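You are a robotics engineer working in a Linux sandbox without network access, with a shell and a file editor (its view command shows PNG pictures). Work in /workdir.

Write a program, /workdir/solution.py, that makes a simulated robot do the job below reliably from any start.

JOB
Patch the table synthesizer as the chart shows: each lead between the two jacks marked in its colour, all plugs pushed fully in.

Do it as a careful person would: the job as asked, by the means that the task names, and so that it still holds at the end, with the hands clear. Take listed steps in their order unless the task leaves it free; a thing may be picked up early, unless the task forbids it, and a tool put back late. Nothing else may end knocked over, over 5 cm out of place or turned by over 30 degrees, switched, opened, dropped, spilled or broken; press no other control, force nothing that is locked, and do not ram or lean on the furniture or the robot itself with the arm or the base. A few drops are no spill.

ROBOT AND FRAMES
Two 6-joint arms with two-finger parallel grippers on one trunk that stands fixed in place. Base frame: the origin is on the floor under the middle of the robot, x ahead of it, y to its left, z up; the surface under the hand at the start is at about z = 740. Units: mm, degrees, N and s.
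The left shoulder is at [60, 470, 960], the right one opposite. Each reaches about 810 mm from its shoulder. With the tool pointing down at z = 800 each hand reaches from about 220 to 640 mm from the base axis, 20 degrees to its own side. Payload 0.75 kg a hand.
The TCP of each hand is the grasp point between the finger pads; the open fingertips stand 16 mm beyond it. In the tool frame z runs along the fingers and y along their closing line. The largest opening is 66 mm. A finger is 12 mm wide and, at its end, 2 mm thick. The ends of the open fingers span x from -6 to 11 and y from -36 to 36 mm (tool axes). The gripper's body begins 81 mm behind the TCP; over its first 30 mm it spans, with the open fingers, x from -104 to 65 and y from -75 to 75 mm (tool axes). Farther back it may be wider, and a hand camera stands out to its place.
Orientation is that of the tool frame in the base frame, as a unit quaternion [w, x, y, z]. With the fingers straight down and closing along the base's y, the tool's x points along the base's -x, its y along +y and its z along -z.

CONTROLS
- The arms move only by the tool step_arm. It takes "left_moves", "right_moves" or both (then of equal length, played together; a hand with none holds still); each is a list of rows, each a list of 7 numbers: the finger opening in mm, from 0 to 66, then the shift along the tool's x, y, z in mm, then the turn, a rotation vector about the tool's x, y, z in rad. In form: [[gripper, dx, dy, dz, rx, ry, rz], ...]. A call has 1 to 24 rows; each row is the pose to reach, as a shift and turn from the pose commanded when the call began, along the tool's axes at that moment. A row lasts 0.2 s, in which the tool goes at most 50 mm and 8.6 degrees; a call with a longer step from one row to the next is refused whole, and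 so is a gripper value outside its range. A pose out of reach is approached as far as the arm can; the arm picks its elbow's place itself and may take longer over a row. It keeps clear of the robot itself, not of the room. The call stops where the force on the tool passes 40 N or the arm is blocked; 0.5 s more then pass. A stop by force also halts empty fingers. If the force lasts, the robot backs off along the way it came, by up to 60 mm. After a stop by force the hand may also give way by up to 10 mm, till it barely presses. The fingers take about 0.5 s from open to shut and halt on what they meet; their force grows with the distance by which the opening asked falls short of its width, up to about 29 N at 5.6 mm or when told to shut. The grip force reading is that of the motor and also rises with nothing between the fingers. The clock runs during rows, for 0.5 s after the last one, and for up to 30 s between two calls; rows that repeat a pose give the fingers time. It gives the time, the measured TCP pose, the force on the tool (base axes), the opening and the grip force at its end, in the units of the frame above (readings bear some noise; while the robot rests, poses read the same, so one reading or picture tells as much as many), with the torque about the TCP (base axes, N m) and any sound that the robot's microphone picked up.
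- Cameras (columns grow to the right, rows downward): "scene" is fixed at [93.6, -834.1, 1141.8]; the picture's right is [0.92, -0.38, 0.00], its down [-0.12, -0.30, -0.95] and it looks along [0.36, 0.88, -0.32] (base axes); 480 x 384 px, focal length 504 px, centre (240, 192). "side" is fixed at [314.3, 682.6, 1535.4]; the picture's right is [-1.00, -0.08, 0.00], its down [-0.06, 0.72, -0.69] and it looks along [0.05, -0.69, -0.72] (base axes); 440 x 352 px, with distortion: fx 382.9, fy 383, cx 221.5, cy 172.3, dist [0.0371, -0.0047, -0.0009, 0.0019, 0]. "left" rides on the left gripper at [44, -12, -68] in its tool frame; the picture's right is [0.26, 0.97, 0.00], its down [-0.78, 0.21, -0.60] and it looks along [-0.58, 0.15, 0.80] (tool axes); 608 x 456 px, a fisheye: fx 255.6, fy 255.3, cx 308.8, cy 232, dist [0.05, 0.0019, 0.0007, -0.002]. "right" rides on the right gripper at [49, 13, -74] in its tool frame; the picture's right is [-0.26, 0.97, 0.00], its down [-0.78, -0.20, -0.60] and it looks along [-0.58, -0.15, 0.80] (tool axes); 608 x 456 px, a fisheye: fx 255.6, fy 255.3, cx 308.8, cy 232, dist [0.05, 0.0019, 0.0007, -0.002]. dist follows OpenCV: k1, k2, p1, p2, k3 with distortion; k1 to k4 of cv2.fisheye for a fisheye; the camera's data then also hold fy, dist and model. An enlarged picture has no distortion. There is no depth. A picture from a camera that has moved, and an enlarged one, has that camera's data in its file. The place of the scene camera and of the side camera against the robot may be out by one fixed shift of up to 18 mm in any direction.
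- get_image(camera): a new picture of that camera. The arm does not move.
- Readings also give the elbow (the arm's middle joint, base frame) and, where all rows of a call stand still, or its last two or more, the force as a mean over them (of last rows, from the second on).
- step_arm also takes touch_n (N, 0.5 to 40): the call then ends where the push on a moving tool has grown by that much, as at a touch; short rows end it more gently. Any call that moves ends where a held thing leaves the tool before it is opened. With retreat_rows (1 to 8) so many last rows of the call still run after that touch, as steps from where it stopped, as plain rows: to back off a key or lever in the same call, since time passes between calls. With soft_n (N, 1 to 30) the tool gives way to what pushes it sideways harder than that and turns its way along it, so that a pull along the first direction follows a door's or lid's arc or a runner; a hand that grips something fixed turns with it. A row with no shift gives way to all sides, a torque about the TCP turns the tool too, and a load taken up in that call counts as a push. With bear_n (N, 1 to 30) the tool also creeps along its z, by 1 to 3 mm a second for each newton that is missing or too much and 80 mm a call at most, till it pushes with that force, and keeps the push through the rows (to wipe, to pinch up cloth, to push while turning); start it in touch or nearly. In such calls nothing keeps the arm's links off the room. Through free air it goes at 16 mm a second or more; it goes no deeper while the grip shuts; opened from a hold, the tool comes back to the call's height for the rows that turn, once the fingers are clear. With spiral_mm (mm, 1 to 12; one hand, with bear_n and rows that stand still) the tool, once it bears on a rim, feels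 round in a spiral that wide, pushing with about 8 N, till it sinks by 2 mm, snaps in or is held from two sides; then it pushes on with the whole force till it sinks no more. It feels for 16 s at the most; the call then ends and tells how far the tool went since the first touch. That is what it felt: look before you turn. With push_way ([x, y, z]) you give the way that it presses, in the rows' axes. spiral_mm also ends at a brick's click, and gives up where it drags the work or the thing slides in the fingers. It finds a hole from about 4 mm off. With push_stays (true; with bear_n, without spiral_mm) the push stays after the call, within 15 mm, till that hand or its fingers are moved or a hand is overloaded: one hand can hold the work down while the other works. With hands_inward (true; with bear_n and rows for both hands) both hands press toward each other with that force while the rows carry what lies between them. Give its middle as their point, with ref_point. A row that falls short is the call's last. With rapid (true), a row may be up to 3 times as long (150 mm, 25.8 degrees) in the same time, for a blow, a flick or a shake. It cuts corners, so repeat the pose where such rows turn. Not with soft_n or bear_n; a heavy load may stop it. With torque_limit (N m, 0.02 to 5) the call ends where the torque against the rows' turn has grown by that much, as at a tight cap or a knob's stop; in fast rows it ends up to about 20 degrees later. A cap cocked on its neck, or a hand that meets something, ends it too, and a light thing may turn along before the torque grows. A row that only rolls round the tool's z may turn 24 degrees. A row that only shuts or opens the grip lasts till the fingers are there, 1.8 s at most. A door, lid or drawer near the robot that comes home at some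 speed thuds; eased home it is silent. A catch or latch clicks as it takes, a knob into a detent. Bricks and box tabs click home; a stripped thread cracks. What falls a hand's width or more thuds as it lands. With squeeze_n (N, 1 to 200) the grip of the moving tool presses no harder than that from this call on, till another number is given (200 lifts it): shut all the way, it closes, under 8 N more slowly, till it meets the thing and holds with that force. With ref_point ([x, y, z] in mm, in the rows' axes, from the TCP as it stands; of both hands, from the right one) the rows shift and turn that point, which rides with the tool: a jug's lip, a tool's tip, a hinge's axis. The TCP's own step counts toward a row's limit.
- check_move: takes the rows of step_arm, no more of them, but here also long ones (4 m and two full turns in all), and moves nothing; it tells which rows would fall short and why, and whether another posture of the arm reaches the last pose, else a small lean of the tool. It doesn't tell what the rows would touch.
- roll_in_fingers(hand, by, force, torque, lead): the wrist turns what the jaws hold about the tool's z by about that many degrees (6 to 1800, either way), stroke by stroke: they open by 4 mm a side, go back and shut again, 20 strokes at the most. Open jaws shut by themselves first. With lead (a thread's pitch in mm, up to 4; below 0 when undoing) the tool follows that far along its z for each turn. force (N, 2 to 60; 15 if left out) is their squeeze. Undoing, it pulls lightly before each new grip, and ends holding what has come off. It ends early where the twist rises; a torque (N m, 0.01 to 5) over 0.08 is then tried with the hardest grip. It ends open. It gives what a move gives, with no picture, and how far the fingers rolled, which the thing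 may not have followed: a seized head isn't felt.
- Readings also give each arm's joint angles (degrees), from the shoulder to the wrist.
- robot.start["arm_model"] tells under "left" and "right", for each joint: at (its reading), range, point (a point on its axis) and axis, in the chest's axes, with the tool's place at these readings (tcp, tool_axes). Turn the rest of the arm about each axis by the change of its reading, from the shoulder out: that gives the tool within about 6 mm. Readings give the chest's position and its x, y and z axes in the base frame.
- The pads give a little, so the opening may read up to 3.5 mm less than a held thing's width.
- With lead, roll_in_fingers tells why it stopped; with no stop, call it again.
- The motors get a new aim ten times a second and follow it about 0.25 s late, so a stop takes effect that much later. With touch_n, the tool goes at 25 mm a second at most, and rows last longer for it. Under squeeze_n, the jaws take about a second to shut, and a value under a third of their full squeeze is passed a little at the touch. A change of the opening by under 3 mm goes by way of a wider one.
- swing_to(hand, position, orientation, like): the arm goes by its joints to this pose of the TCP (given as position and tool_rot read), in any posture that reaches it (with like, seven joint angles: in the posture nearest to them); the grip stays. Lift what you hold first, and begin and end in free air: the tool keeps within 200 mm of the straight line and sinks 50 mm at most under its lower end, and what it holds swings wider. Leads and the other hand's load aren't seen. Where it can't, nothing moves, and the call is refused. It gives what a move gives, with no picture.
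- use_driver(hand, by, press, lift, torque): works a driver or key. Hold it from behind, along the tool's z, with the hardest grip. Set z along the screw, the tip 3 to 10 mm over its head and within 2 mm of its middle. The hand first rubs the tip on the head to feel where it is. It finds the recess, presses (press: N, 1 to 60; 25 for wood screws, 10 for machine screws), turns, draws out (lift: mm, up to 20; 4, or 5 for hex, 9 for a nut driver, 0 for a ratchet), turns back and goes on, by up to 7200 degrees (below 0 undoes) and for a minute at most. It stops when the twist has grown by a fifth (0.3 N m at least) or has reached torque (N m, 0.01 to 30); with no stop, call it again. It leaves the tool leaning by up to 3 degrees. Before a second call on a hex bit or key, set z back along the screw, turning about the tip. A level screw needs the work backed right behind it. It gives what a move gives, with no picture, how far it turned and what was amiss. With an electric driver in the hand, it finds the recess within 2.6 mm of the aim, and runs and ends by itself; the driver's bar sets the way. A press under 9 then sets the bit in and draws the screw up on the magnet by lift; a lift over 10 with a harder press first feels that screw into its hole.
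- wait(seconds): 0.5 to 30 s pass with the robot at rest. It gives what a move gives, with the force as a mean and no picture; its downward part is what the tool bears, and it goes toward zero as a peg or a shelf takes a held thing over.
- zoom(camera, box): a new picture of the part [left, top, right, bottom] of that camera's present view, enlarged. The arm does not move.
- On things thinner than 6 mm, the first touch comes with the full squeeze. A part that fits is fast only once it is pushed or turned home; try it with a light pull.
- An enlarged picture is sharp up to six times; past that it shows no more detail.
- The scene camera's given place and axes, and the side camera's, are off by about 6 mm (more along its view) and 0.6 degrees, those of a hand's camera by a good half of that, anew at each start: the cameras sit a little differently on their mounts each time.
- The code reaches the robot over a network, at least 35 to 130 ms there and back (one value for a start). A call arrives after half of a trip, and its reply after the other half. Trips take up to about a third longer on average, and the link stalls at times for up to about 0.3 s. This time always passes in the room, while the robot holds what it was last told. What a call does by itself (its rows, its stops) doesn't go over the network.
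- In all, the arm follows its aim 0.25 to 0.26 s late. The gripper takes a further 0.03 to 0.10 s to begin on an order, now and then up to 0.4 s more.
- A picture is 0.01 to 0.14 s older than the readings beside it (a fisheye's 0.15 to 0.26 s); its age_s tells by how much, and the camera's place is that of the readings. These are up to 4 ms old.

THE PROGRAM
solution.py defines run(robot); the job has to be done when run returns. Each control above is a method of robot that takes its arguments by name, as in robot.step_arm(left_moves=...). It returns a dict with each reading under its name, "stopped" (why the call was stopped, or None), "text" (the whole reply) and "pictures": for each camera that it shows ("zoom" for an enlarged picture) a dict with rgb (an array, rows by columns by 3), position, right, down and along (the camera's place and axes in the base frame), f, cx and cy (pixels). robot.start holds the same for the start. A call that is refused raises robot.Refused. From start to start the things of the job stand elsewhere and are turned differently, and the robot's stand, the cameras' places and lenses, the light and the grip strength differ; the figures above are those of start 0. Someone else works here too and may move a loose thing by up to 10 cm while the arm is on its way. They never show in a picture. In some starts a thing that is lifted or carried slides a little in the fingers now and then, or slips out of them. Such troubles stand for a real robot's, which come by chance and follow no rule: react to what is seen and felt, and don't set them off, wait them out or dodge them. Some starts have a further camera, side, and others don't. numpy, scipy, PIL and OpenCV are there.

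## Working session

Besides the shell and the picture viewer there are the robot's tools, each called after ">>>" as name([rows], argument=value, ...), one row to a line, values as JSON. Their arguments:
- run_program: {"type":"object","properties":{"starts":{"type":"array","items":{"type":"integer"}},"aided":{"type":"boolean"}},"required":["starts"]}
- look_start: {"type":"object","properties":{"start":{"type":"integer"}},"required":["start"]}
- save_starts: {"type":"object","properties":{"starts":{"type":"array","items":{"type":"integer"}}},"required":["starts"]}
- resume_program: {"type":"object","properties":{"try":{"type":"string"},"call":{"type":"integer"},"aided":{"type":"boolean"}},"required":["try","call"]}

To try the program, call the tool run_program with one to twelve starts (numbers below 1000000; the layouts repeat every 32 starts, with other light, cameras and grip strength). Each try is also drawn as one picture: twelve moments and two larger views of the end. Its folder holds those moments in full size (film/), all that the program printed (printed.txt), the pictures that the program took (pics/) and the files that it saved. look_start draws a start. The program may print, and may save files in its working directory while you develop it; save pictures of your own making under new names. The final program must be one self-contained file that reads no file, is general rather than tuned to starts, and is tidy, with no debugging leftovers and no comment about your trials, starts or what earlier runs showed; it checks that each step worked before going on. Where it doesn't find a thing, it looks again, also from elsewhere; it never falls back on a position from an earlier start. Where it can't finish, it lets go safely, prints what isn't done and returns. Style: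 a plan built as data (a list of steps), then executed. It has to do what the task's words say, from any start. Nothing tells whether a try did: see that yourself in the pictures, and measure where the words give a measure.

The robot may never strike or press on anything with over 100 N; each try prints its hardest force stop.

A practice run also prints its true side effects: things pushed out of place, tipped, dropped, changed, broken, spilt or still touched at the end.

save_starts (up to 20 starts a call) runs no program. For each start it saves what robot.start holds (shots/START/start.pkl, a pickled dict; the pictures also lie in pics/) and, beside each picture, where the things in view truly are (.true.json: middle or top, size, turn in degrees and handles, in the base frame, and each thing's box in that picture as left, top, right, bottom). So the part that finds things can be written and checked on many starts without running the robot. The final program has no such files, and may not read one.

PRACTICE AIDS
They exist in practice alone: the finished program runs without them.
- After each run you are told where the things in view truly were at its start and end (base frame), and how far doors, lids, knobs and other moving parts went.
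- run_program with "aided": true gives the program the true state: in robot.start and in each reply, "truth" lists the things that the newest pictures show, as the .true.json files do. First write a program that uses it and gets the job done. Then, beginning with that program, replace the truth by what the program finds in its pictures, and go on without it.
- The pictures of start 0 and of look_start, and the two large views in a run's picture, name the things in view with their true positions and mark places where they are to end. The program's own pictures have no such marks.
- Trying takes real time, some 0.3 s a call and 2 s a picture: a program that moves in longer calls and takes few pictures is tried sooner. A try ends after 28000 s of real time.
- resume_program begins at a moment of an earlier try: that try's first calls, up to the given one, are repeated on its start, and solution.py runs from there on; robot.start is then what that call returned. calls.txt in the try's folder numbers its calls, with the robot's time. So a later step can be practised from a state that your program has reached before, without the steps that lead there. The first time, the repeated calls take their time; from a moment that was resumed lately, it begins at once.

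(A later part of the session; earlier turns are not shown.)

```bash
cd /workdir && ls . src dev runs && wc -l src/* dev/*.py && cat src/00_head.py src/10_geometry.py src/20_panel.py
```

```text
.:
dev
pics
runs
shots
solution.py
src
start0
view

dev:
cal.pkl
cal1.py
cal2.py
cal3.py
geo0.py
kin0.py
lib0.py
load.py
mont.py

runs:
002_start1
004_start2
005_start14
006_start14
007_start0
007_start16
007_start30
007_start31
007_start4
007_start9
008_start0
008_start12
008_start4
008_start9

src:
00_head.py
10_geometry.py
20_panel.py
    6 src/00_head.py
  142 src/10_geometry.py
  116 src/20_panel.py
   24 dev/cal1.py
   33 dev/cal2.py
   36 dev/cal3.py
   52 dev/geo0.py
   13 dev/kin0.py
   44 dev/lib0.py
    5 dev/load.py
   15 dev/mont.py
  486 total
import cv2
import numpy as np
from scipy.spatial.transform import Rotation

cv2.setNumThreads(1)

# ---------------------------------------------------------------- geometry

UP = np.array([0.0, 0.0, 1.0])


def unit(v):
    v = np.asarray(v, float)
    return v / (np.linalg.norm(v, axis=-1, keepdims=True) + 1e-12)


def norm(v):
    return np.linalg.norm(v, axis=-1)


def skew(v):
    """Cross-product matrices of one vector or of many."""
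    v = np.asarray(v, float)
    m = np.zeros(v.shape + (3,))
    m[..., 2, 1], m[..., 0, 2], m[..., 1, 0] = v[..., 0], v[..., 1], v[..., 2]
    return m - np.swapaxes(m, -1, -2)


def turn(vector):
    """The rotation matrix of a rotation vector."""
    return cv2.Rodrigues(np.array(vector, float))[0]


def turn_vector(matrix):
    return Rotation.from_matrix(matrix).as_rotvec()


def angle_between(a, b):
    return np.degrees(np.arccos(np.clip(np.sum(unit(a) * unit(b), -1), -1, 1)))


def heading(degrees):
    return np.array([np.cos(np.radians(degrees)), np.sin(np.radians(degrees)), 0.0])


class Pose:
    """A rigid placement: axes (as columns) and origin."""

    def __init__(self, axes=np.eye(3), origin=(0, 0, 0)):
        self.R = np.array(axes, float)
        self.p = np.array(origin, float)

    def __matmul__(self, other):
        return Pose(self.R @ other.R, self.R @ other.p + self.p)

    def __call__(self, points):
        return np.asarray(points, float) @ self.R.T + self.p

    def inverse(self):
        return Pose(self.R.T, -self.R.T @ self.p)

    def shifted(self, by):
        return Pose(self.R, self.p + by)

    def nudged(self, twist):
        """Shifted by twist[:3] and turned about its own origin by twist[3:]."""
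        return Pose(turn(twist[3:]) @ self.R, self.p + twist[:3])

    def twist_to(self, other):
        return np.r_[other.p - self.p, turn_vector(other.R @ self.R.T)]


class View:
    """A picture, its lens and the pose of its camera."""

    def __init__(self, picture, pose=None):
        self.rgb = picture["rgb"]
        self.focal = np.array([picture["f"], picture.get("fy", picture["f"])])
        self.centre = np.array([picture["cx"], picture["cy"]]) - 0.5
        self.fisheye = picture.get("model") == "fisheye"
        self.dist = picture.get("dist", np.zeros(4))
        axes = np.column_stack([picture["right"], picture["down"], picture["along"]])
        self.told = Pose(Rotation.from_matrix(axes).as_matrix(), picture["position"])
        self.pose = pose or self.told

    def _bend(self, t):
        k, t2 = self.dist, t * t
        if self.fisheye:
            return 1 + t2 * (k[0] + t2 * (k[1] + t2 * (k[2] + t2 * k[3])))
        return 1 + t2 * (k[0] + t2 * k[1])

    def project(self, points):
        d = (np.asarray(points, float) - self.pose.p) @ self.pose.R
        r = np.hypot(d[..., 0], d[..., 1]) + 1e-9
        t = np.minimum(np.arctan2(r, d[..., 2]), 1.5)
        if not self.fisheye:
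            t = np.minimum(np.tan(t), 3)
        return self.centre + self.focal * d[..., :2] * (t * self._bend(t) / r)[..., None]

    def bearings(self, pixels):
        """Unit rays through these pixels, in the camera's axes."""
        n = (np.asarray(pixels, float) - self.centre) / self.focal
        t = r = norm(n)[..., None] + 1e-9
        for _ in range(6):
            t = r / self._bend(t)
        if not self.fisheye:
            t = np.arctan(t)
        return np.concatenate([n / r * np.sin(t), np.cos(t)], -1)

    def on_level(self, pixels, z):
        """Where the rays through these pixels meet the level z."""
        rays = self.bearings(pixels) @ self.pose.R.T
        return self.pose.p + rays * (z - self.pose.p[2]) / np.minimum(rays[..., 2:], -1e-3)

    def shows(self, pixels, margin=2):
        size = np.array(self.rgb.shape[1::-1])
        inside = np.all((pixels >= margin) & (pixels <= size - 1 - margin), -1)
        if self.fisheye:
            inside &= norm(pixels - self.centre) < 0.49 * size[0] - margin
        return inside


def sample(image, pixels):
    """The image's values at any array of pixel positions."""
    pixels = np.asarray(pixels, np.float32)
    flat = pixels.reshape(-1, pixels.shape[-2] if pixels.ndim > 1 else 1, 2)
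    out = cv2.remap(image, flat, None, cv2.INTER_LINEAR, borderMode=cv2.BORDER_REPLICATE)
    return out.reshape(pixels.shape[:-1] + image.shape[2:])


def level_grid(x_range, y_range, z, step):
    xs, ys = np.arange(*x_range, step), np.arange(*y_range, step)
    return np.stack(np.broadcast_arrays(xs[:, None], ys[None], float(z)), -1)


def peaks(score, floor, spacing):
    """Local maxima of a score map as (row, column) to a fraction of a cell, and their scores."""
    top = (score == cv2.dilate(score, np.ones((spacing, spacing)))) & (score > floor)
    top[[0, -1]] = top[:, [0, -1]] = False
    r, c = np.nonzero(top)

    def vertex(before, after):
        return 0.5 * (after - before) / np.maximum(2 * score[r, c] - before - after, 1e-6)

    return np.column_stack([r + vertex(score[r - 1, c], score[r + 1, c]),
                            c + vertex(score[r, c - 1], score[r, c + 1])]), score[r, c]


# ---------------------------------------------------------------- the synthesizer
# All work is done in the panel's frame: the origin is the middle of the jack field on the
# panel's face, x points to the knobs, y to the left and z up.

COLUMNS, ROWS = 6, 4
JACKS = np.array([[(1.5 - row) * 32, (2.5 - column) * 56, 0.0]
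                  for column in range(COLUMNS) for row in range(ROWS)])


def ring_template(step, radii, shades, blur):
    n = int(radii[-1] / step)
    r = np.hypot(*np.mgrid[-4 * n - 1.5:4 * n + 2, -4 * n - 1.5:4 * n + 2]) * step / 4
    fine = np.float32(np.r_[shades, shades[-1]][np.searchsorted(radii, r)])
    return cv2.GaussianBlur(cv2.resize(fine, None, fx=0.25, fy=0.25, interpolation=cv2.INTER_AREA), (0, 0), blur / step)


def find_rings(view, margin, step):
    """Bearings and match scores of all that looks like a jack's printed ring near the panel."""
    grid = level_grid((-57 - margin, 57 + margin), (-149 - margin, 149 + margin), 0, step)
    grey = cv2.cvtColor(view.rgb, cv2.COLOR_RGB2GRAY).astype(np.float32)
    pixels = view.project(grid)
    flat = sample(cv2.GaussianBlur(grey, (0, 0), 0.7), pixels)
    flat[::2, ::2] += 4  # keeps blank areas from matching by chance
    template = ring_template(step, (2, 3.9, 6.3, 8), (0.5, 0.7, 0, 1), 0.5)
    score = cv2.matchTemplate(flat, template, cv2.TM_CCOEFF_NORMED)
    cells, scores = peaks(score, 0.55, int(9 / step))
    points = grid[0, 0] + np.c_[(cells + len(template) // 2) * step, np.zeros(len(cells))]
    whole = view.shows(view.project(points[:, None] + [7 * heading(a) for a in range(0, 360, 60)])).all(1)
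    return unit(view.pose.inverse()(points[whole])), scores[whole]


def bearing_model(camera, points):
    """Bearings of the points from the camera, and how they change as the camera is nudged."""
    offsets = points - camera.p
    rays = unit(offsets)
    across = (np.eye(3) - rays[:, :, None] * rays[:, None]) / norm(offsets)[:, None, None]
    return rays @ camera.R, camera.R.T @ np.concatenate([-across, skew(rays)], 2)


def fit_camera(camera, guess, information, points, bearings, noise, rounds):
    """The camera pose that best explains the bearings, its covariance and its squared misfit."""
    for _ in range(rounds):
        expected, slopes = bearing_model(camera, points)
        misfit = (bearings - expected) / noise
        weights = 1 / (1 + norm(misfit) ** 2 / 9)
        rows = slopes.reshape(-1, 6) / noise
        weighted = rows.T * np.repeat(weights, 3)
        covariance = np.linalg.inv(information + weighted @ rows)
        camera = camera.nudged(covariance @ (weighted @ misfit.ravel() + information @ camera.twist_to(guess)))
    off = camera.twist_to(guess)
    misfit = norm(bearings - bearing_model(camera, points)[0]) / noise
    return camera, covariance, off @ information @ off + np.sum(np.minimum(misfit ** 2, 25))


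def match_lattice(points, bearings, scores, guess, covariance, noise=0.004):
    """Pairs seen marks with lattice points, growing from single pairs outward.

    Gives the best camera pose, its pairs (point, mark) and its lead over the next best reading.
    """
    information = np.linalg.inv(covariance)

    def gates(camera, spread):
        expected, slopes = bearing_model(camera, points)
        spreads = slopes @ spread @ np.swapaxes(slopes, 1, 2) + noise ** 2 * np.eye(3)
        offs = bearings[None] - expected[:, None]
        spreads = spreads + 0.01 * expected[:, :, None] * expected[:, None]
        return np.sum(offs @ np.linalg.inv(spreads) * offs, -1), np.log(np.linalg.det(spreads))

    first = gates(guess, covariance)[0]
    readings, tried = [(0.0, guess, [])], set()
    for mark in np.argsort(-scores)[:3]:
        for point in np.nonzero(first[:, mark] < 20)[0]:
            if (point, mark) in tried:
                continue
            pairs, camera = [(point, mark)], guess
            while True:
                used, marks = np.transpose(pairs)
                camera, spread, misfit = fit_camera(camera, guess, information, points[used], bearings[marks],
                                                    noise * (4 if len(pairs) == 1 else 1), 4 if len(pairs) < 4 else 2)
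                distance, size = gates(camera, spread)
                distance[used] = distance[:, marks] = np.inf
                cost = np.where(distance < 16, distance + size[:, None] - 15 * scores, np.inf)
                if not np.isfinite(cost.min()):
                    break
                pairs.append(np.unravel_index(np.argmin(cost), cost.shape))
            tried.update(pairs)
            readings.append((np.sum(24 * scores[marks] - 8) - misfit, camera, pairs))
    readings.sort(key=lambda reading: -reading[0])
    worth, camera, pairs = readings[0]
    rivals = [other[0] for other in readings[1:] if len(set(other[2]) & set(pairs)) <= len(pairs) // 2]
    return camera, pairs, worth - max(rivals + [0])


def locate_camera(view, covariance):
    """Corrects view.pose by the jacks that the picture shows; gives the new covariance or None."""
    guess, information = view.pose, np.linalg.inv(covariance)
    doubt = np.sqrt(covariance[0, 0] + covariance[1, 1] + guess.p[2] ** 2 * (covariance[3, 3] + covariance[4, 4]))
    bearings, scores = find_rings(view, min(10 + 3 * doubt, 220), 0.8)
    if len(scores) < 3:
        return None
    camera, pairs, lead = match_lattice(JACKS, bearings, scores, guess, covariance)
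    if len(pairs) < 3 or lead < 5:
        return None
    view.pose = camera
    bearings, scores = find_rings(view, 2, 0.5)
    spots = view.on_level(view.project(camera(bearings)), 0)
    gaps = norm(spots[:, None] - JACKS)
    good = (gaps.min(1) < 2.5) & (scores > min(0.7, np.sort(np.r_[0, 0, 0, 0, scores])[-4] - 0.01))
    if good.sum() < 3:
        view.pose = guess
        return None
    view.free_jacks = gaps.argmin(1)[good]
    view.pose, covariance, view.misfit = fit_camera(camera, guess, information, JACKS[view.free_jacks], bearings[good], 0.001, 8)
    return covariance
```

```bash
cd /workdir && cat dev/lib0.py dev/kin0.py dev/cal2.py dev/geo0.py dev/load.py dev/mont.py
```

```text
import time, os, pickle, numpy as np, cv2
from scipy.spatial.transform import Rotation as Rot
np.set_printoptions(precision=2,suppress=True,linewidth=200)
def unit(v): v=np.asarray(v,float); return v/np.linalg.norm(v)
def qR(q): return Rot.from_quat([q[1],q[2],q[3],q[0]]).as_matrix()
def rv(v): return Rot.from_rotvec(v).as_matrix()
def logR(R): return Rot.from_matrix(R).as_rotvec()
DOWN=np.diag([-1.,1,-1])
def proj(p,X):
    d=np.asarray(X,float)-p['position']; x,y,z=d@p['right'],d@p['down'],d@p['along']
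    if p.get('model')=='fisheye':
        r=np.hypot(x,y);t=np.arctan2(r,z);k=p['dist'];td=t*(1+k[0]*t**2+k[1]*t**4+k[2]*t**6+k[3]*t**8)
        return np.array([p['cx']+p['f']*td*x/r,p['cy']+p['fy']*td*y/r])
    return np.array([p['cx']+p['f']*x/z,p['cy']+p['f']*y/z])
class Bot:
    def __init__(s,robot):
        s.r=robot; s.last=robot.start; s.cams=dict(robot.start['pictures']); s.log=[]
        s.cmd={h:s.pose(h) for h in('left','right')}; s.grip={h:66 for h in('left','right')}
    def pose(s,h): return np.array(s.last[h+'_position']),qR(s.last[h+'_tool_rot'])
    def go(s,h,p=None,R=None,g=None,step=40,hold=0,**kw):
        p0,R0=s.cmd[h]; p=p0 if p is None else np.array(p,float); R=R0 if R is None else R
        if g is not None: s.grip[h]=g
        d=R0.T@(p-p0); w=logR(R0.T@R)
        n=int(max(1,np.ceil(np.linalg.norm(d)/step),np.ceil(np.degrees(np.linalg.norm(w))/8)))
        rows=[[s.grip[h],*(d*i/n),*(w*i/n)] for i in range(1,n+1)]
        rows+=[rows[-1]]*hold
        t=time.time()
        s.last=s.r.step_arm(**{h+'_moves':[[float(x) for x in r] for r in rows]},**kw)
        s.cmd[h]=(p,R)
        pm,Rm=s.pose(h)
        print(h,'t',s.last['clock'],'real %.1f'%(time.time()-t),'cmd',p,'err',pm-p,np.degrees(logR(Rm@R.T)),'F',s.last[h+'_wrist_force'],'gap',s.last[h+'_finger_gap'],s.last[h+'_finger_force'],s.last['stopped'],list(s.last['pictures']))
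        s.log.append((h,p,R,{k:v for k,v in s.last.items() if k!='pictures'}))
        return s.last
    def watch(s,X,size,cam='scene'):
        p=s.cams[cam];u=proj(p,X);r=size/2*p['f']/((np.array(X)-p['position'])@p['along'])
        H,W=p['rgb'].shape[:2]
        b=[max(0,u[0]-r*1.25),max(0,u[1]-r),min(W,u[0]+r*1.25),min(H,u[1]+r)]
        try: return s.r.zoom(camera=cam,box=[int(x) for x in b])
        except s.r.Refused as e: print('refused',e)
    def save(s): pickle.dump(s.log,open('log.pkl','wb'))
def gripR(d,th,up=(0,0,1)):
    d=unit(d);up=np.array(up,float);up=unit(up-d*(up@d));th=np.radians(th)
    z=np.cos(th)*d-np.sin(th)*up;x=np.sin(th)*d+np.cos(th)*up
    return np.column_stack([x,np.cross(z,x),z])
from dev.geo0 import *
class Kin:
    def __init__(s,m,chest):
        s.at=np.radians(m['at']);s.pt=np.array(m['point'])+chest;s.ax=np.array(m['axis']);s.tcp=np.array(m['tcp'])+chest;s.R=np.array(m['tool_axes']).T
    def fk(s,q):
        R=np.eye(3);t=np.zeros(3);P=[];A=[]
        for i in range(7):
            P.append(R@s.pt[i]+t);A.append(R@s.ax[i])
            Ri=rv(s.ax[i]*(q[i]-s.at[i]));t=t+R@(s.pt[i]-Ri@s.pt[i]);R=R@Ri
        p=R@s.tcp+t;P=np.array(P);A=np.array(A)
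        return p,R@s.R,np.vstack([np.cross(A,p-P).T,A.T]),P,A
def qR(q): return Rot.from_quat([q[1],q[2],q[3],q[0]]).as_matrix()
def logR(R): return Rot.from_matrix(R).as_rotvec()
from dev.load import *
from dev.kin0 import Kin,qR
D=pickle.load(open('dev/cal.pkl','rb'))
S={0:(428,0,-3),9:(471,64,5.4),4:(499,11,-3.8),12:(457,-49,11.3)}
I=[0,1,3,4,5,6]
for name,sig in (('offs',(0,0,0)),('sag',(1,0,0)),('sag+bl',(1,1,0)),('sag+bl+gsign',(1,1,1))):
  print('==',name)
  for s in S:
    am=pickle.load(open(f'shots/{s}/start.pkl','rb'))['arm_model']
    n=30
    x=np.zeros(4+2*n);sg=np.r_[[.04]*6,[6]*3,[.01]*3,[.05*sig[0]]*6,[.01*sig[1]]*6,[.01*sig[2]]*6]+1e-7;sg=np.r_[5,5,1,.02,sg,sg]
    for it in range(4):
      P=Pose(turn([0,0,np.radians(S[s][2])+x[3]]),np.r_[S[s][:2],795]+x[:3]);L=np.diag(1/sg**2);b=-L@x;res=[]
      for k,h in enumerate(('left','right')):
        K=Kin(am[h],[0,0,960]);y=x[4+n*k:4+n*k+n];qp=K.at
        for q,told,seen,c,r,cmd in D[s,h]:
            told=Pose(*told);seen=P@Pose(*seen)
            p,R,_,Pj,A=K.fk(q);mount=Pose(R,p).inverse()@told
            com=p-R[:,2]*120;g=(np.cross(com-Pj,-UP)*A).sum(1)[I]/400
            bl=np.clip((q-qp)[I]/0.01,-1,1);qp=q;gs=np.tanh(g*30)
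            dq=np.zeros(7);dq[I]=y[:6]+y[12:18]*g+y[18:24]*bl+y[24:30]*gs
            p,R,_,Pj,A=K.fk(q+dq);cam=Pose(R,p)@mount.nudged(y[6:12])
            Jq=np.vstack([np.cross(A,cam.p-Pj).T,A.T])[:,I];Z=np.zeros((3,3))
            J=np.zeros((6,len(x)));J[:,4+n*k:4+n*k+n]=np.c_[Jq,np.block([[R,Z],[Z,R]]),Jq*g,Jq*bl,Jq*gs]
            J[:3,:3]=-np.eye(3);J[:3,3]=-np.cross(UP,seen.p-P.p);J[5,3]=-1
            e=cam.twist_to(seen);B=np.kron(np.eye(2),P.R);W=np.linalg.inv(B@c@B.T*.3+np.diag([1,1,1,.003,.003,.003])**2)
            w=1/(1+e@W@e/30)
            L+=w*J.T@W@J;b+=w*J.T@W@e;res.append(np.r_[e[:3]+np.cross(e[3:],p+R[:,2]*40-cam.p),np.degrees(e[3:])])
      x+=np.linalg.solve(L,b)
    print(s,'rms',np.sqrt((np.array(res)**2).mean(0)),'max',abs(np.array(res)).max(0),x[:3])
    if sig[1] :
      for k in(0,1):
        y=x[4+n*k:4+n*k+n];print('   off',np.degrees(y[:6]).round(1),'cam',y[6:9].round(1),np.degrees(y[9:12]).round(1),'sag',np.degrees(y[13:17]).round(1),'bl',np.degrees(y[18:24]),'gs',np.degrees(y[25:29]))
import pickle,sys,json,numpy as np,cv2
sys.path.insert(0,'/workdir/dev')
from mont import mont
from scipy.optimize import least_squares
from scipy.spatial.transform import Rotation as Rot
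np.set_printoptions(precision=2,suppress=True,linewidth=200)
def rv(v): return Rot.from_rotvec(v).as_matrix()
def proj(p,X,dp=np.zeros(6)):
    R=rv(dp[3:])@np.column_stack([p['right'],p['down'],p['along']])
    d=(np.asarray(X,float)-p['position']-dp[:3])@R; x,y,z=d[...,0],d[...,1],d[...,2]
    if p.get('model')=='fisheye':
        r=np.hypot(x,y);t=np.arctan2(r,z);k=p['dist'];td=t*(1+k[0]*t**2+k[1]*t**4+k[2]*t**6+k[3]*t**8)
        return np.stack([p['cx']+p['f']*td*x/r,p['cy']+p['fy']*td*y/r],-1)
    x,y=x/z,y/z
    if p.get('model')=='radial':
        k1,k2,p1,p2,k3=p['dist'];r2=x*x+y*y;s=1+k1*r2+k2*r2*r2
        x,y=x*s+2*p1*x*y+p2*(r2+2*x*x),y*s+p1*(r2+2*y*y)+2*p2*x*y
    return np.stack([p['cx']+p['f']*x,p['cy']+p.get('fy',p['f'])*y],-1)
def rect(p,z,x0,x1,y0,y1,s):
    xs=np.arange(x1,x0,-1/s);ys=np.arange(y1,y0,-1/s)
    X=np.stack(np.broadcast_arrays(xs[:,None],ys[None],z),-1).astype(float)
    u=(proj(p,X)-0.5).astype(np.float32)
    return cv2.remap(p['rgb'],u[...,0],u[...,1],cv2.INTER_CUBIC),X
def rings(img,s,ro=6.3,ri=4.0,th=0.45):
    g=cv2.cvtColor(img,cv2.COLOR_RGB2GRAY).astype(np.float32)
    n=int(8*s);yy,xx=np.mgrid[-n:n+1,-n:n+1]/s;r=np.hypot(xx,yy)
    t=np.ones_like(r);t[(r<ro)&(r>ri)]=0;t[r<=ri]=0.7;t[r<2]=0.25
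    t=cv2.GaussianBlur(t.astype(np.float32),(0,0),0.7*s)
    m=cv2.matchTemplate(g,t,cv2.TM_CCOEFF_NORMED)
    pk=(m==cv2.dilate(m,np.ones((int(8*s),)*2)))&(m>th)
    r,c=np.nonzero(pk);return r+n,c+n,m[r,c]
IJ=np.array([(c,r) for c in range(6) for r in range(4)])
def grid(pc,pr): return np.column_stack([(1.5-IJ[:,1])*pr,(2.5-IJ[:,0])*pc,0*IJ[:,0]])
def lattice(P,w):
    from scipy.spatial import cKDTree
    T=cKDTree(P);best=(0,)
    A=np.column_stack([IJ,np.ones(24)])
    for a in P:
        d=P-a
        cs=d[(d[:,1]<-46)&(d[:,1]>-66)&(abs(d[:,0])<16)];rs=d[(d[:,0]<-25)&(d[:,0]>-39)&(abs(d[:,1])<11)]
        for c in cs:
            for r in rs:
                for ij in IJ:
                    Q=a+(IJ-ij)@np.array([c,r])
                    for it in range(2):
                        e,k=T.query(Q);ok=e<6
                        if ok.sum()<8: break
                        Q=A@np.linalg.lstsq(A[ok],P[k[ok]],rcond=None)[0]
                    sc=w[k[ok]].sum()
                    if sc>best[0]: best=(sc,ok,k)
        if best[0]>15: break
    return best
import glob,sys,pickle,json,time,os
sys.path.insert(0,'/workdir/dev')
from mont import mont
for _f in sorted(glob.glob('/workdir/src/[0-8]*.py')): exec(compile(open(_f).read(),_f,'exec'))
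np.set_printoptions(precision=2,suppress=True,linewidth=200)
import sys,cv2,numpy as np
def mont(files,out,cols=3,scale=1.0,labels=None):
    ims=[cv2.imread(f) if isinstance(f,str) else f for f in files]
    ims=[i if i is not None else np.zeros((100,100,3),np.uint8) for i in ims]
    ims=[cv2.resize(i,None,fx=scale,fy=scale,interpolation=cv2.INTER_CUBIC if scale>1 else cv2.INTER_AREA) for i in ims]
    h=max(i.shape[0] for i in ims);w=max(i.shape[1] for i in ims)
    rows=(len(ims)+cols-1)//cols
    M=np.zeros((rows*h,cols*w,3),np.uint8)
    for k,i in enumerate(ims):
        r,c=divmod(k,cols);M[r*h:r*h+i.shape[0],c*w:c*w+i.shape[1]]=i
        lab=labels[k] if labels else (files[k][-28:] if isinstance(files[k],str) else str(k))
        cv2.putText(M,lab,(c*w+3,r*h+14),0,0.45,(0,255,255),1)
    cv2.imwrite(out,M)
if __name__=='__main__':
    mont(sys.argv[4:],sys.argv[1],int(sys.argv[2]),float(sys.argv[3]))
```

```bash
cd /workdir && cat solution.py
```

```text
import time, os, pickle, numpy as np, cv2
from scipy.spatial.transform import Rotation as Rot
np.set_printoptions(precision=2,suppress=True,linewidth=200)
def unit(v): v=np.asarray(v,float); return v/np.linalg.norm(v)
def qR(q): return Rot.from_quat([q[1],q[2],q[3],q[0]]).as_matrix()
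def rv(v): return Rot.from_rotvec(v).as_matrix()
def logR(R): return Rot.from_matrix(R).as_rotvec()
DOWN=np.diag([-1.,1,-1])
def proj(p,X):
    d=np.asarray(X,float)-p['position']; x,y,z=d@p['right'],d@p['down'],d@p['along']
    if p.get('model')=='fisheye':
        r=np.hypot(x,y);t=np.arctan2(r,z);k=p['dist'];td=t*(1+k[0]*t**2+k[1]*t**4+k[2]*t**6+k[3]*t**8)
        return np.array([p['cx']+p['f']*td*x/r,p['cy']+p['fy']*td*y/r])
    return np.array([p['cx']+p['f']*x/z,p['cy']+p['f']*y/z])
class Bot:
    def __init__(s,robot):
        s.r=robot; s.last=robot.start; s.cams=dict(robot.start['pictures']); s.log=[]
        s.cmd={h:s.pose(h) for h in('left','right')}; s.grip={h:66 for h in('left','right')}
    def pose(s,h): return np.array(s.last[h+'_position']),qR(s.last[h+'_tool_rot'])
    def go(s,h,p=None,R=None,g=None,step=40,hold=0,**kw):
        p0,R0=s.cmd[h]; p=p0 if p is None else np.array(p,float); R=R0 if R is None else R
        if g is not None: s.grip[h]=g
        d=R0.T@(p-p0); w=logR(R0.T@R)
        n=int(max(1,np.ceil(np.linalg.norm(d)/step),np.ceil(np.degrees(np.linalg.norm(w))/8)))
        rows=[[s.grip[h],*(d*i/n),*(w*i/n)] for i in range(1,n+1)]
        rows+=[rows[-1]]*hold
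        t=time.time()
        s.last=s.r.step_arm(**{h+'_moves':[[float(x) for x in r] for r in rows]},**kw)
        s.cmd[h]=(p,R)
        pm,Rm=s.pose(h)
        print(h,'t',s.last['clock'],'real %.1f'%(time.time()-t),'cmd',p,'err',pm-p,np.degrees(logR(Rm@R.T)),'F',s.last[h+'_wrist_force'],'gap',s.last[h+'_finger_gap'],s.last[h+'_finger_force'],s.last['stopped'],list(s.last['pictures']))
        s.log.append((h,p,R,{k:v for k,v in s.last.items() if k!='pictures'}))
        return s.last
    def watch(s,X,size,cam='scene'):
        p=s.cams[cam];u=proj(p,X);r=size/2*p['f']/((np.array(X)-p['position'])@p['along'])
        H,W=p['rgb'].shape[:2]
        b=[max(0,u[0]-r*1.25),max(0,u[1]-r),min(W,u[0]+r*1.25),min(H,u[1]+r)]
        try: return s.r.zoom(camera=cam,box=[int(x) for x in b])
        except s.r.Refused as e: print('refused',e)
    def save(s): pickle.dump(s.log,open('log.pkl','wb'))
def gripR(d,th,up=(0,0,1)):
    d=unit(d);up=np.array(up,float);up=unit(up-d*(up@d));th=np.radians(th)
    z=np.cos(th)*d-np.sin(th)*up;x=np.sin(th)*d+np.cos(th)*up
    return np.column_stack([x,np.cross(z,x),z])
def run(robot):
    import io,contextlib
    C={340.8:(428,0),379.7:(471,64),342.2:(499,11),351.3:(457,-49)}[robot.start['left_position'][0]]
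    rng=np.random.default_rng(0)
    with contextlib.redirect_stdout(io.StringIO()):
      b=Bot(robot); out=[]
      def snap(h,tag,box=None):
        r=robot.get_image(camera=h) if box is None else robot.zoom(camera=h,box=box)
        out.append((tag,h,list(r['pictures'].values())[0],{k:v for k,v in b.last.items() if k not in('pictures','truth')},b.cmd[h]))
      b.go('right',[330,-380,1000],DOWN)
      for h,sg in(('left',1),('right',-1)):
        for i in range(26):
            yaw=0 if i<2 else sg*np.radians([0,30,60,90,110,60,20,-20,-50,-90,-120,-60][(i-2)//2])+rng.normal()*.1
            tilt=0 if i<2 else rng.uniform(-.1,.5)
            R=rv([0,0,yaw])@rv([rng.normal()*.1*(i>1),-tilt,0])@DOWN
            dist=(220,170)[i] if i<2 else rng.uniform(90,190)
            P=np.array([*C,795])-R@np.array([44-(dist+68)*0.15,0,dist])+np.r_[rng.normal()*10,rng.uniform(-90,90),0]*(i>1)
            b.go(h,P,R,g=66,hold=1); snap(h,'cal')
            if i==2:
                for g in (66,40,20,8):
                    b.go(h,g=g,hold=2); snap(h,'fing',[210,90,410,290])
        b.go(h,[330,sg*380,1000],DOWN)
      pickle.dump((out,robot.start['arm_model']),open('snaps.pkl','wb'))
```

```bash
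cd /workdir && ls runs/006_start14/pics | head -80; ls view; python3 dev/mont.py view/a.png 2 1.3 start0/pics/000_scene.png start0/pics/000_side.png start0/pics/000_left.png start0/pics/000_right.png
```

```text
000_left.json
000_left.png
000_right.json
000_right.png
000_scene.json
000_scene.png
000_side.json
000_side.png
003_left.json
003_left.png
006_left.json
006_left.png
007_zoom.json
007_zoom.png
009_left.json
009_left.png
010_zoom.json
010_zoom.png
012_left.json
012_left.png
013_zoom.json
013_zoom.png
016_left.json
016_left.png
017_zoom.json
017_zoom.png
019_left.json
019_left.png
020_zoom.json
020_zoom.png
023_left.json
023_left.png
024_zoom.json
024_zoom.png
026_left.json
026_left.png
027_zoom.json
027_zoom.png
029_left.json
029_left.png
030_scene.json
030_scene.png
031_side.json
031_side.png
a.png
b.png
```

View /workdir/view/a.png

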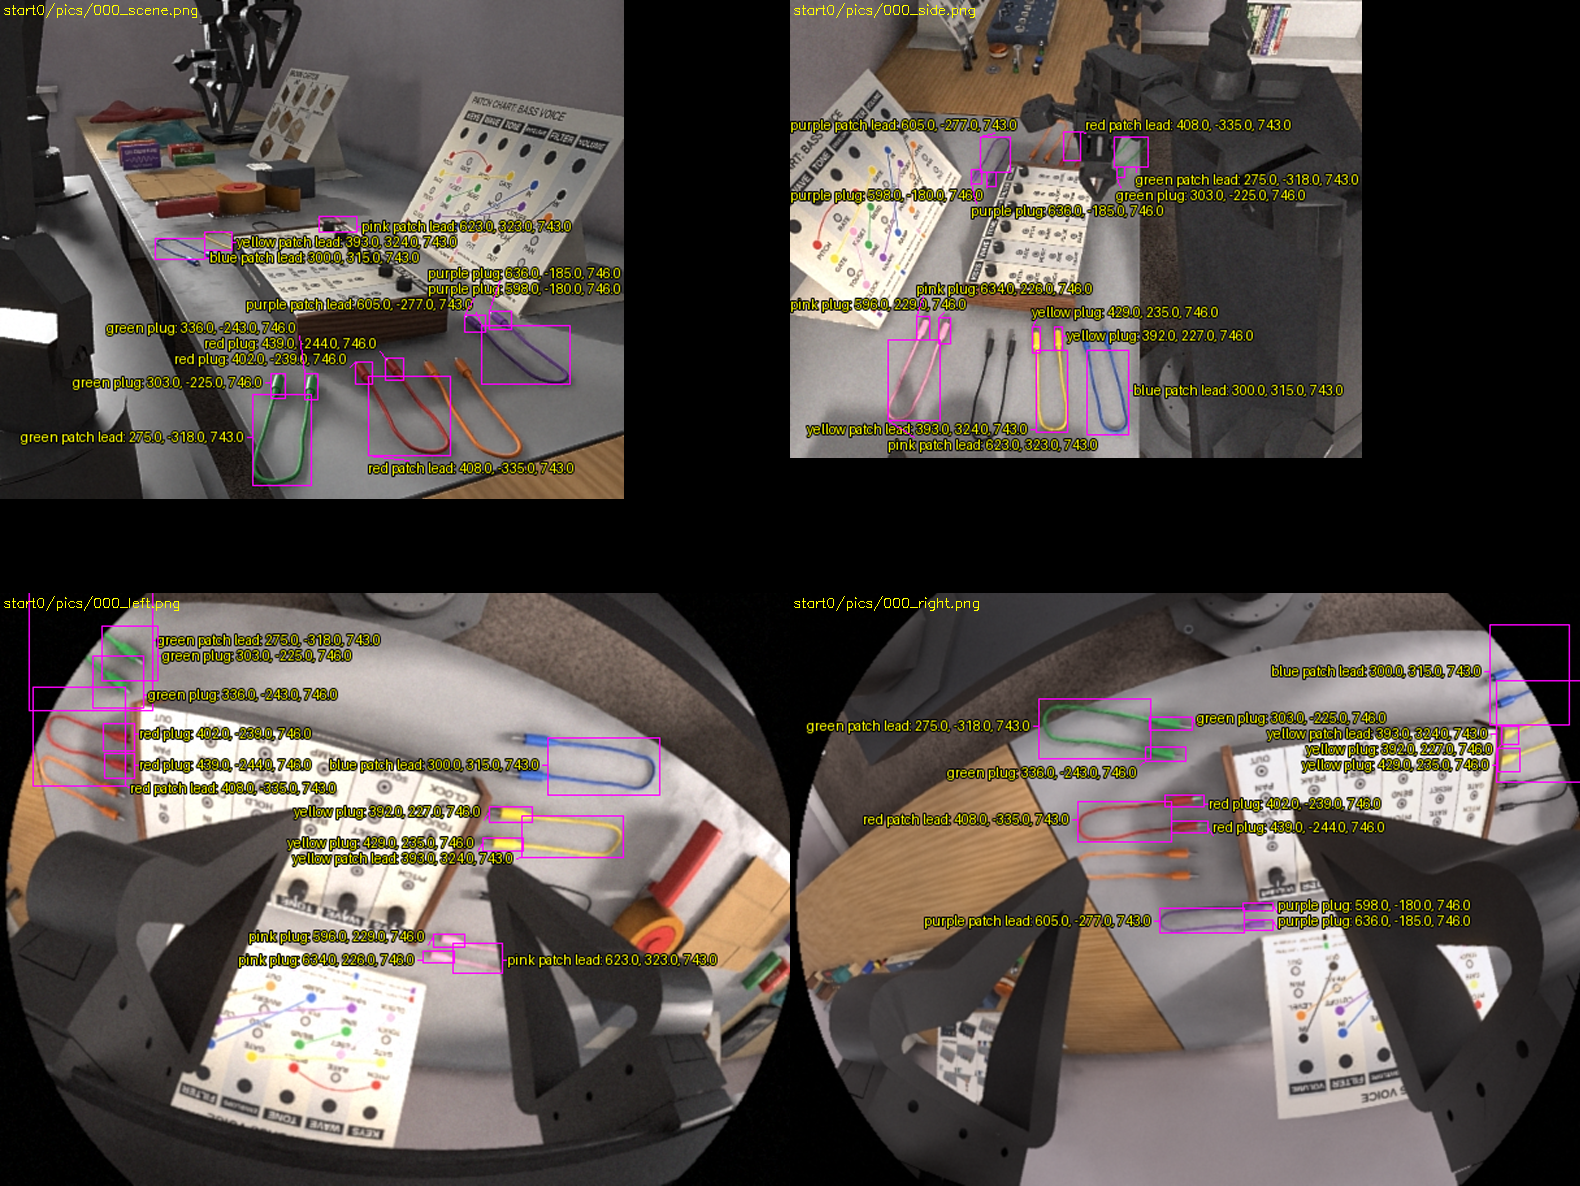

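```bash
cd /workdir && P=runs/006_start14/pics; python3 dev/mont.py view/a.png 3 1.0 $P/003_left.png $P/006_left.png $P/007_zoom.png $P/019_left.png $P/020_zoom.png $P/024_zoom.png
```

```text
(no output)
```

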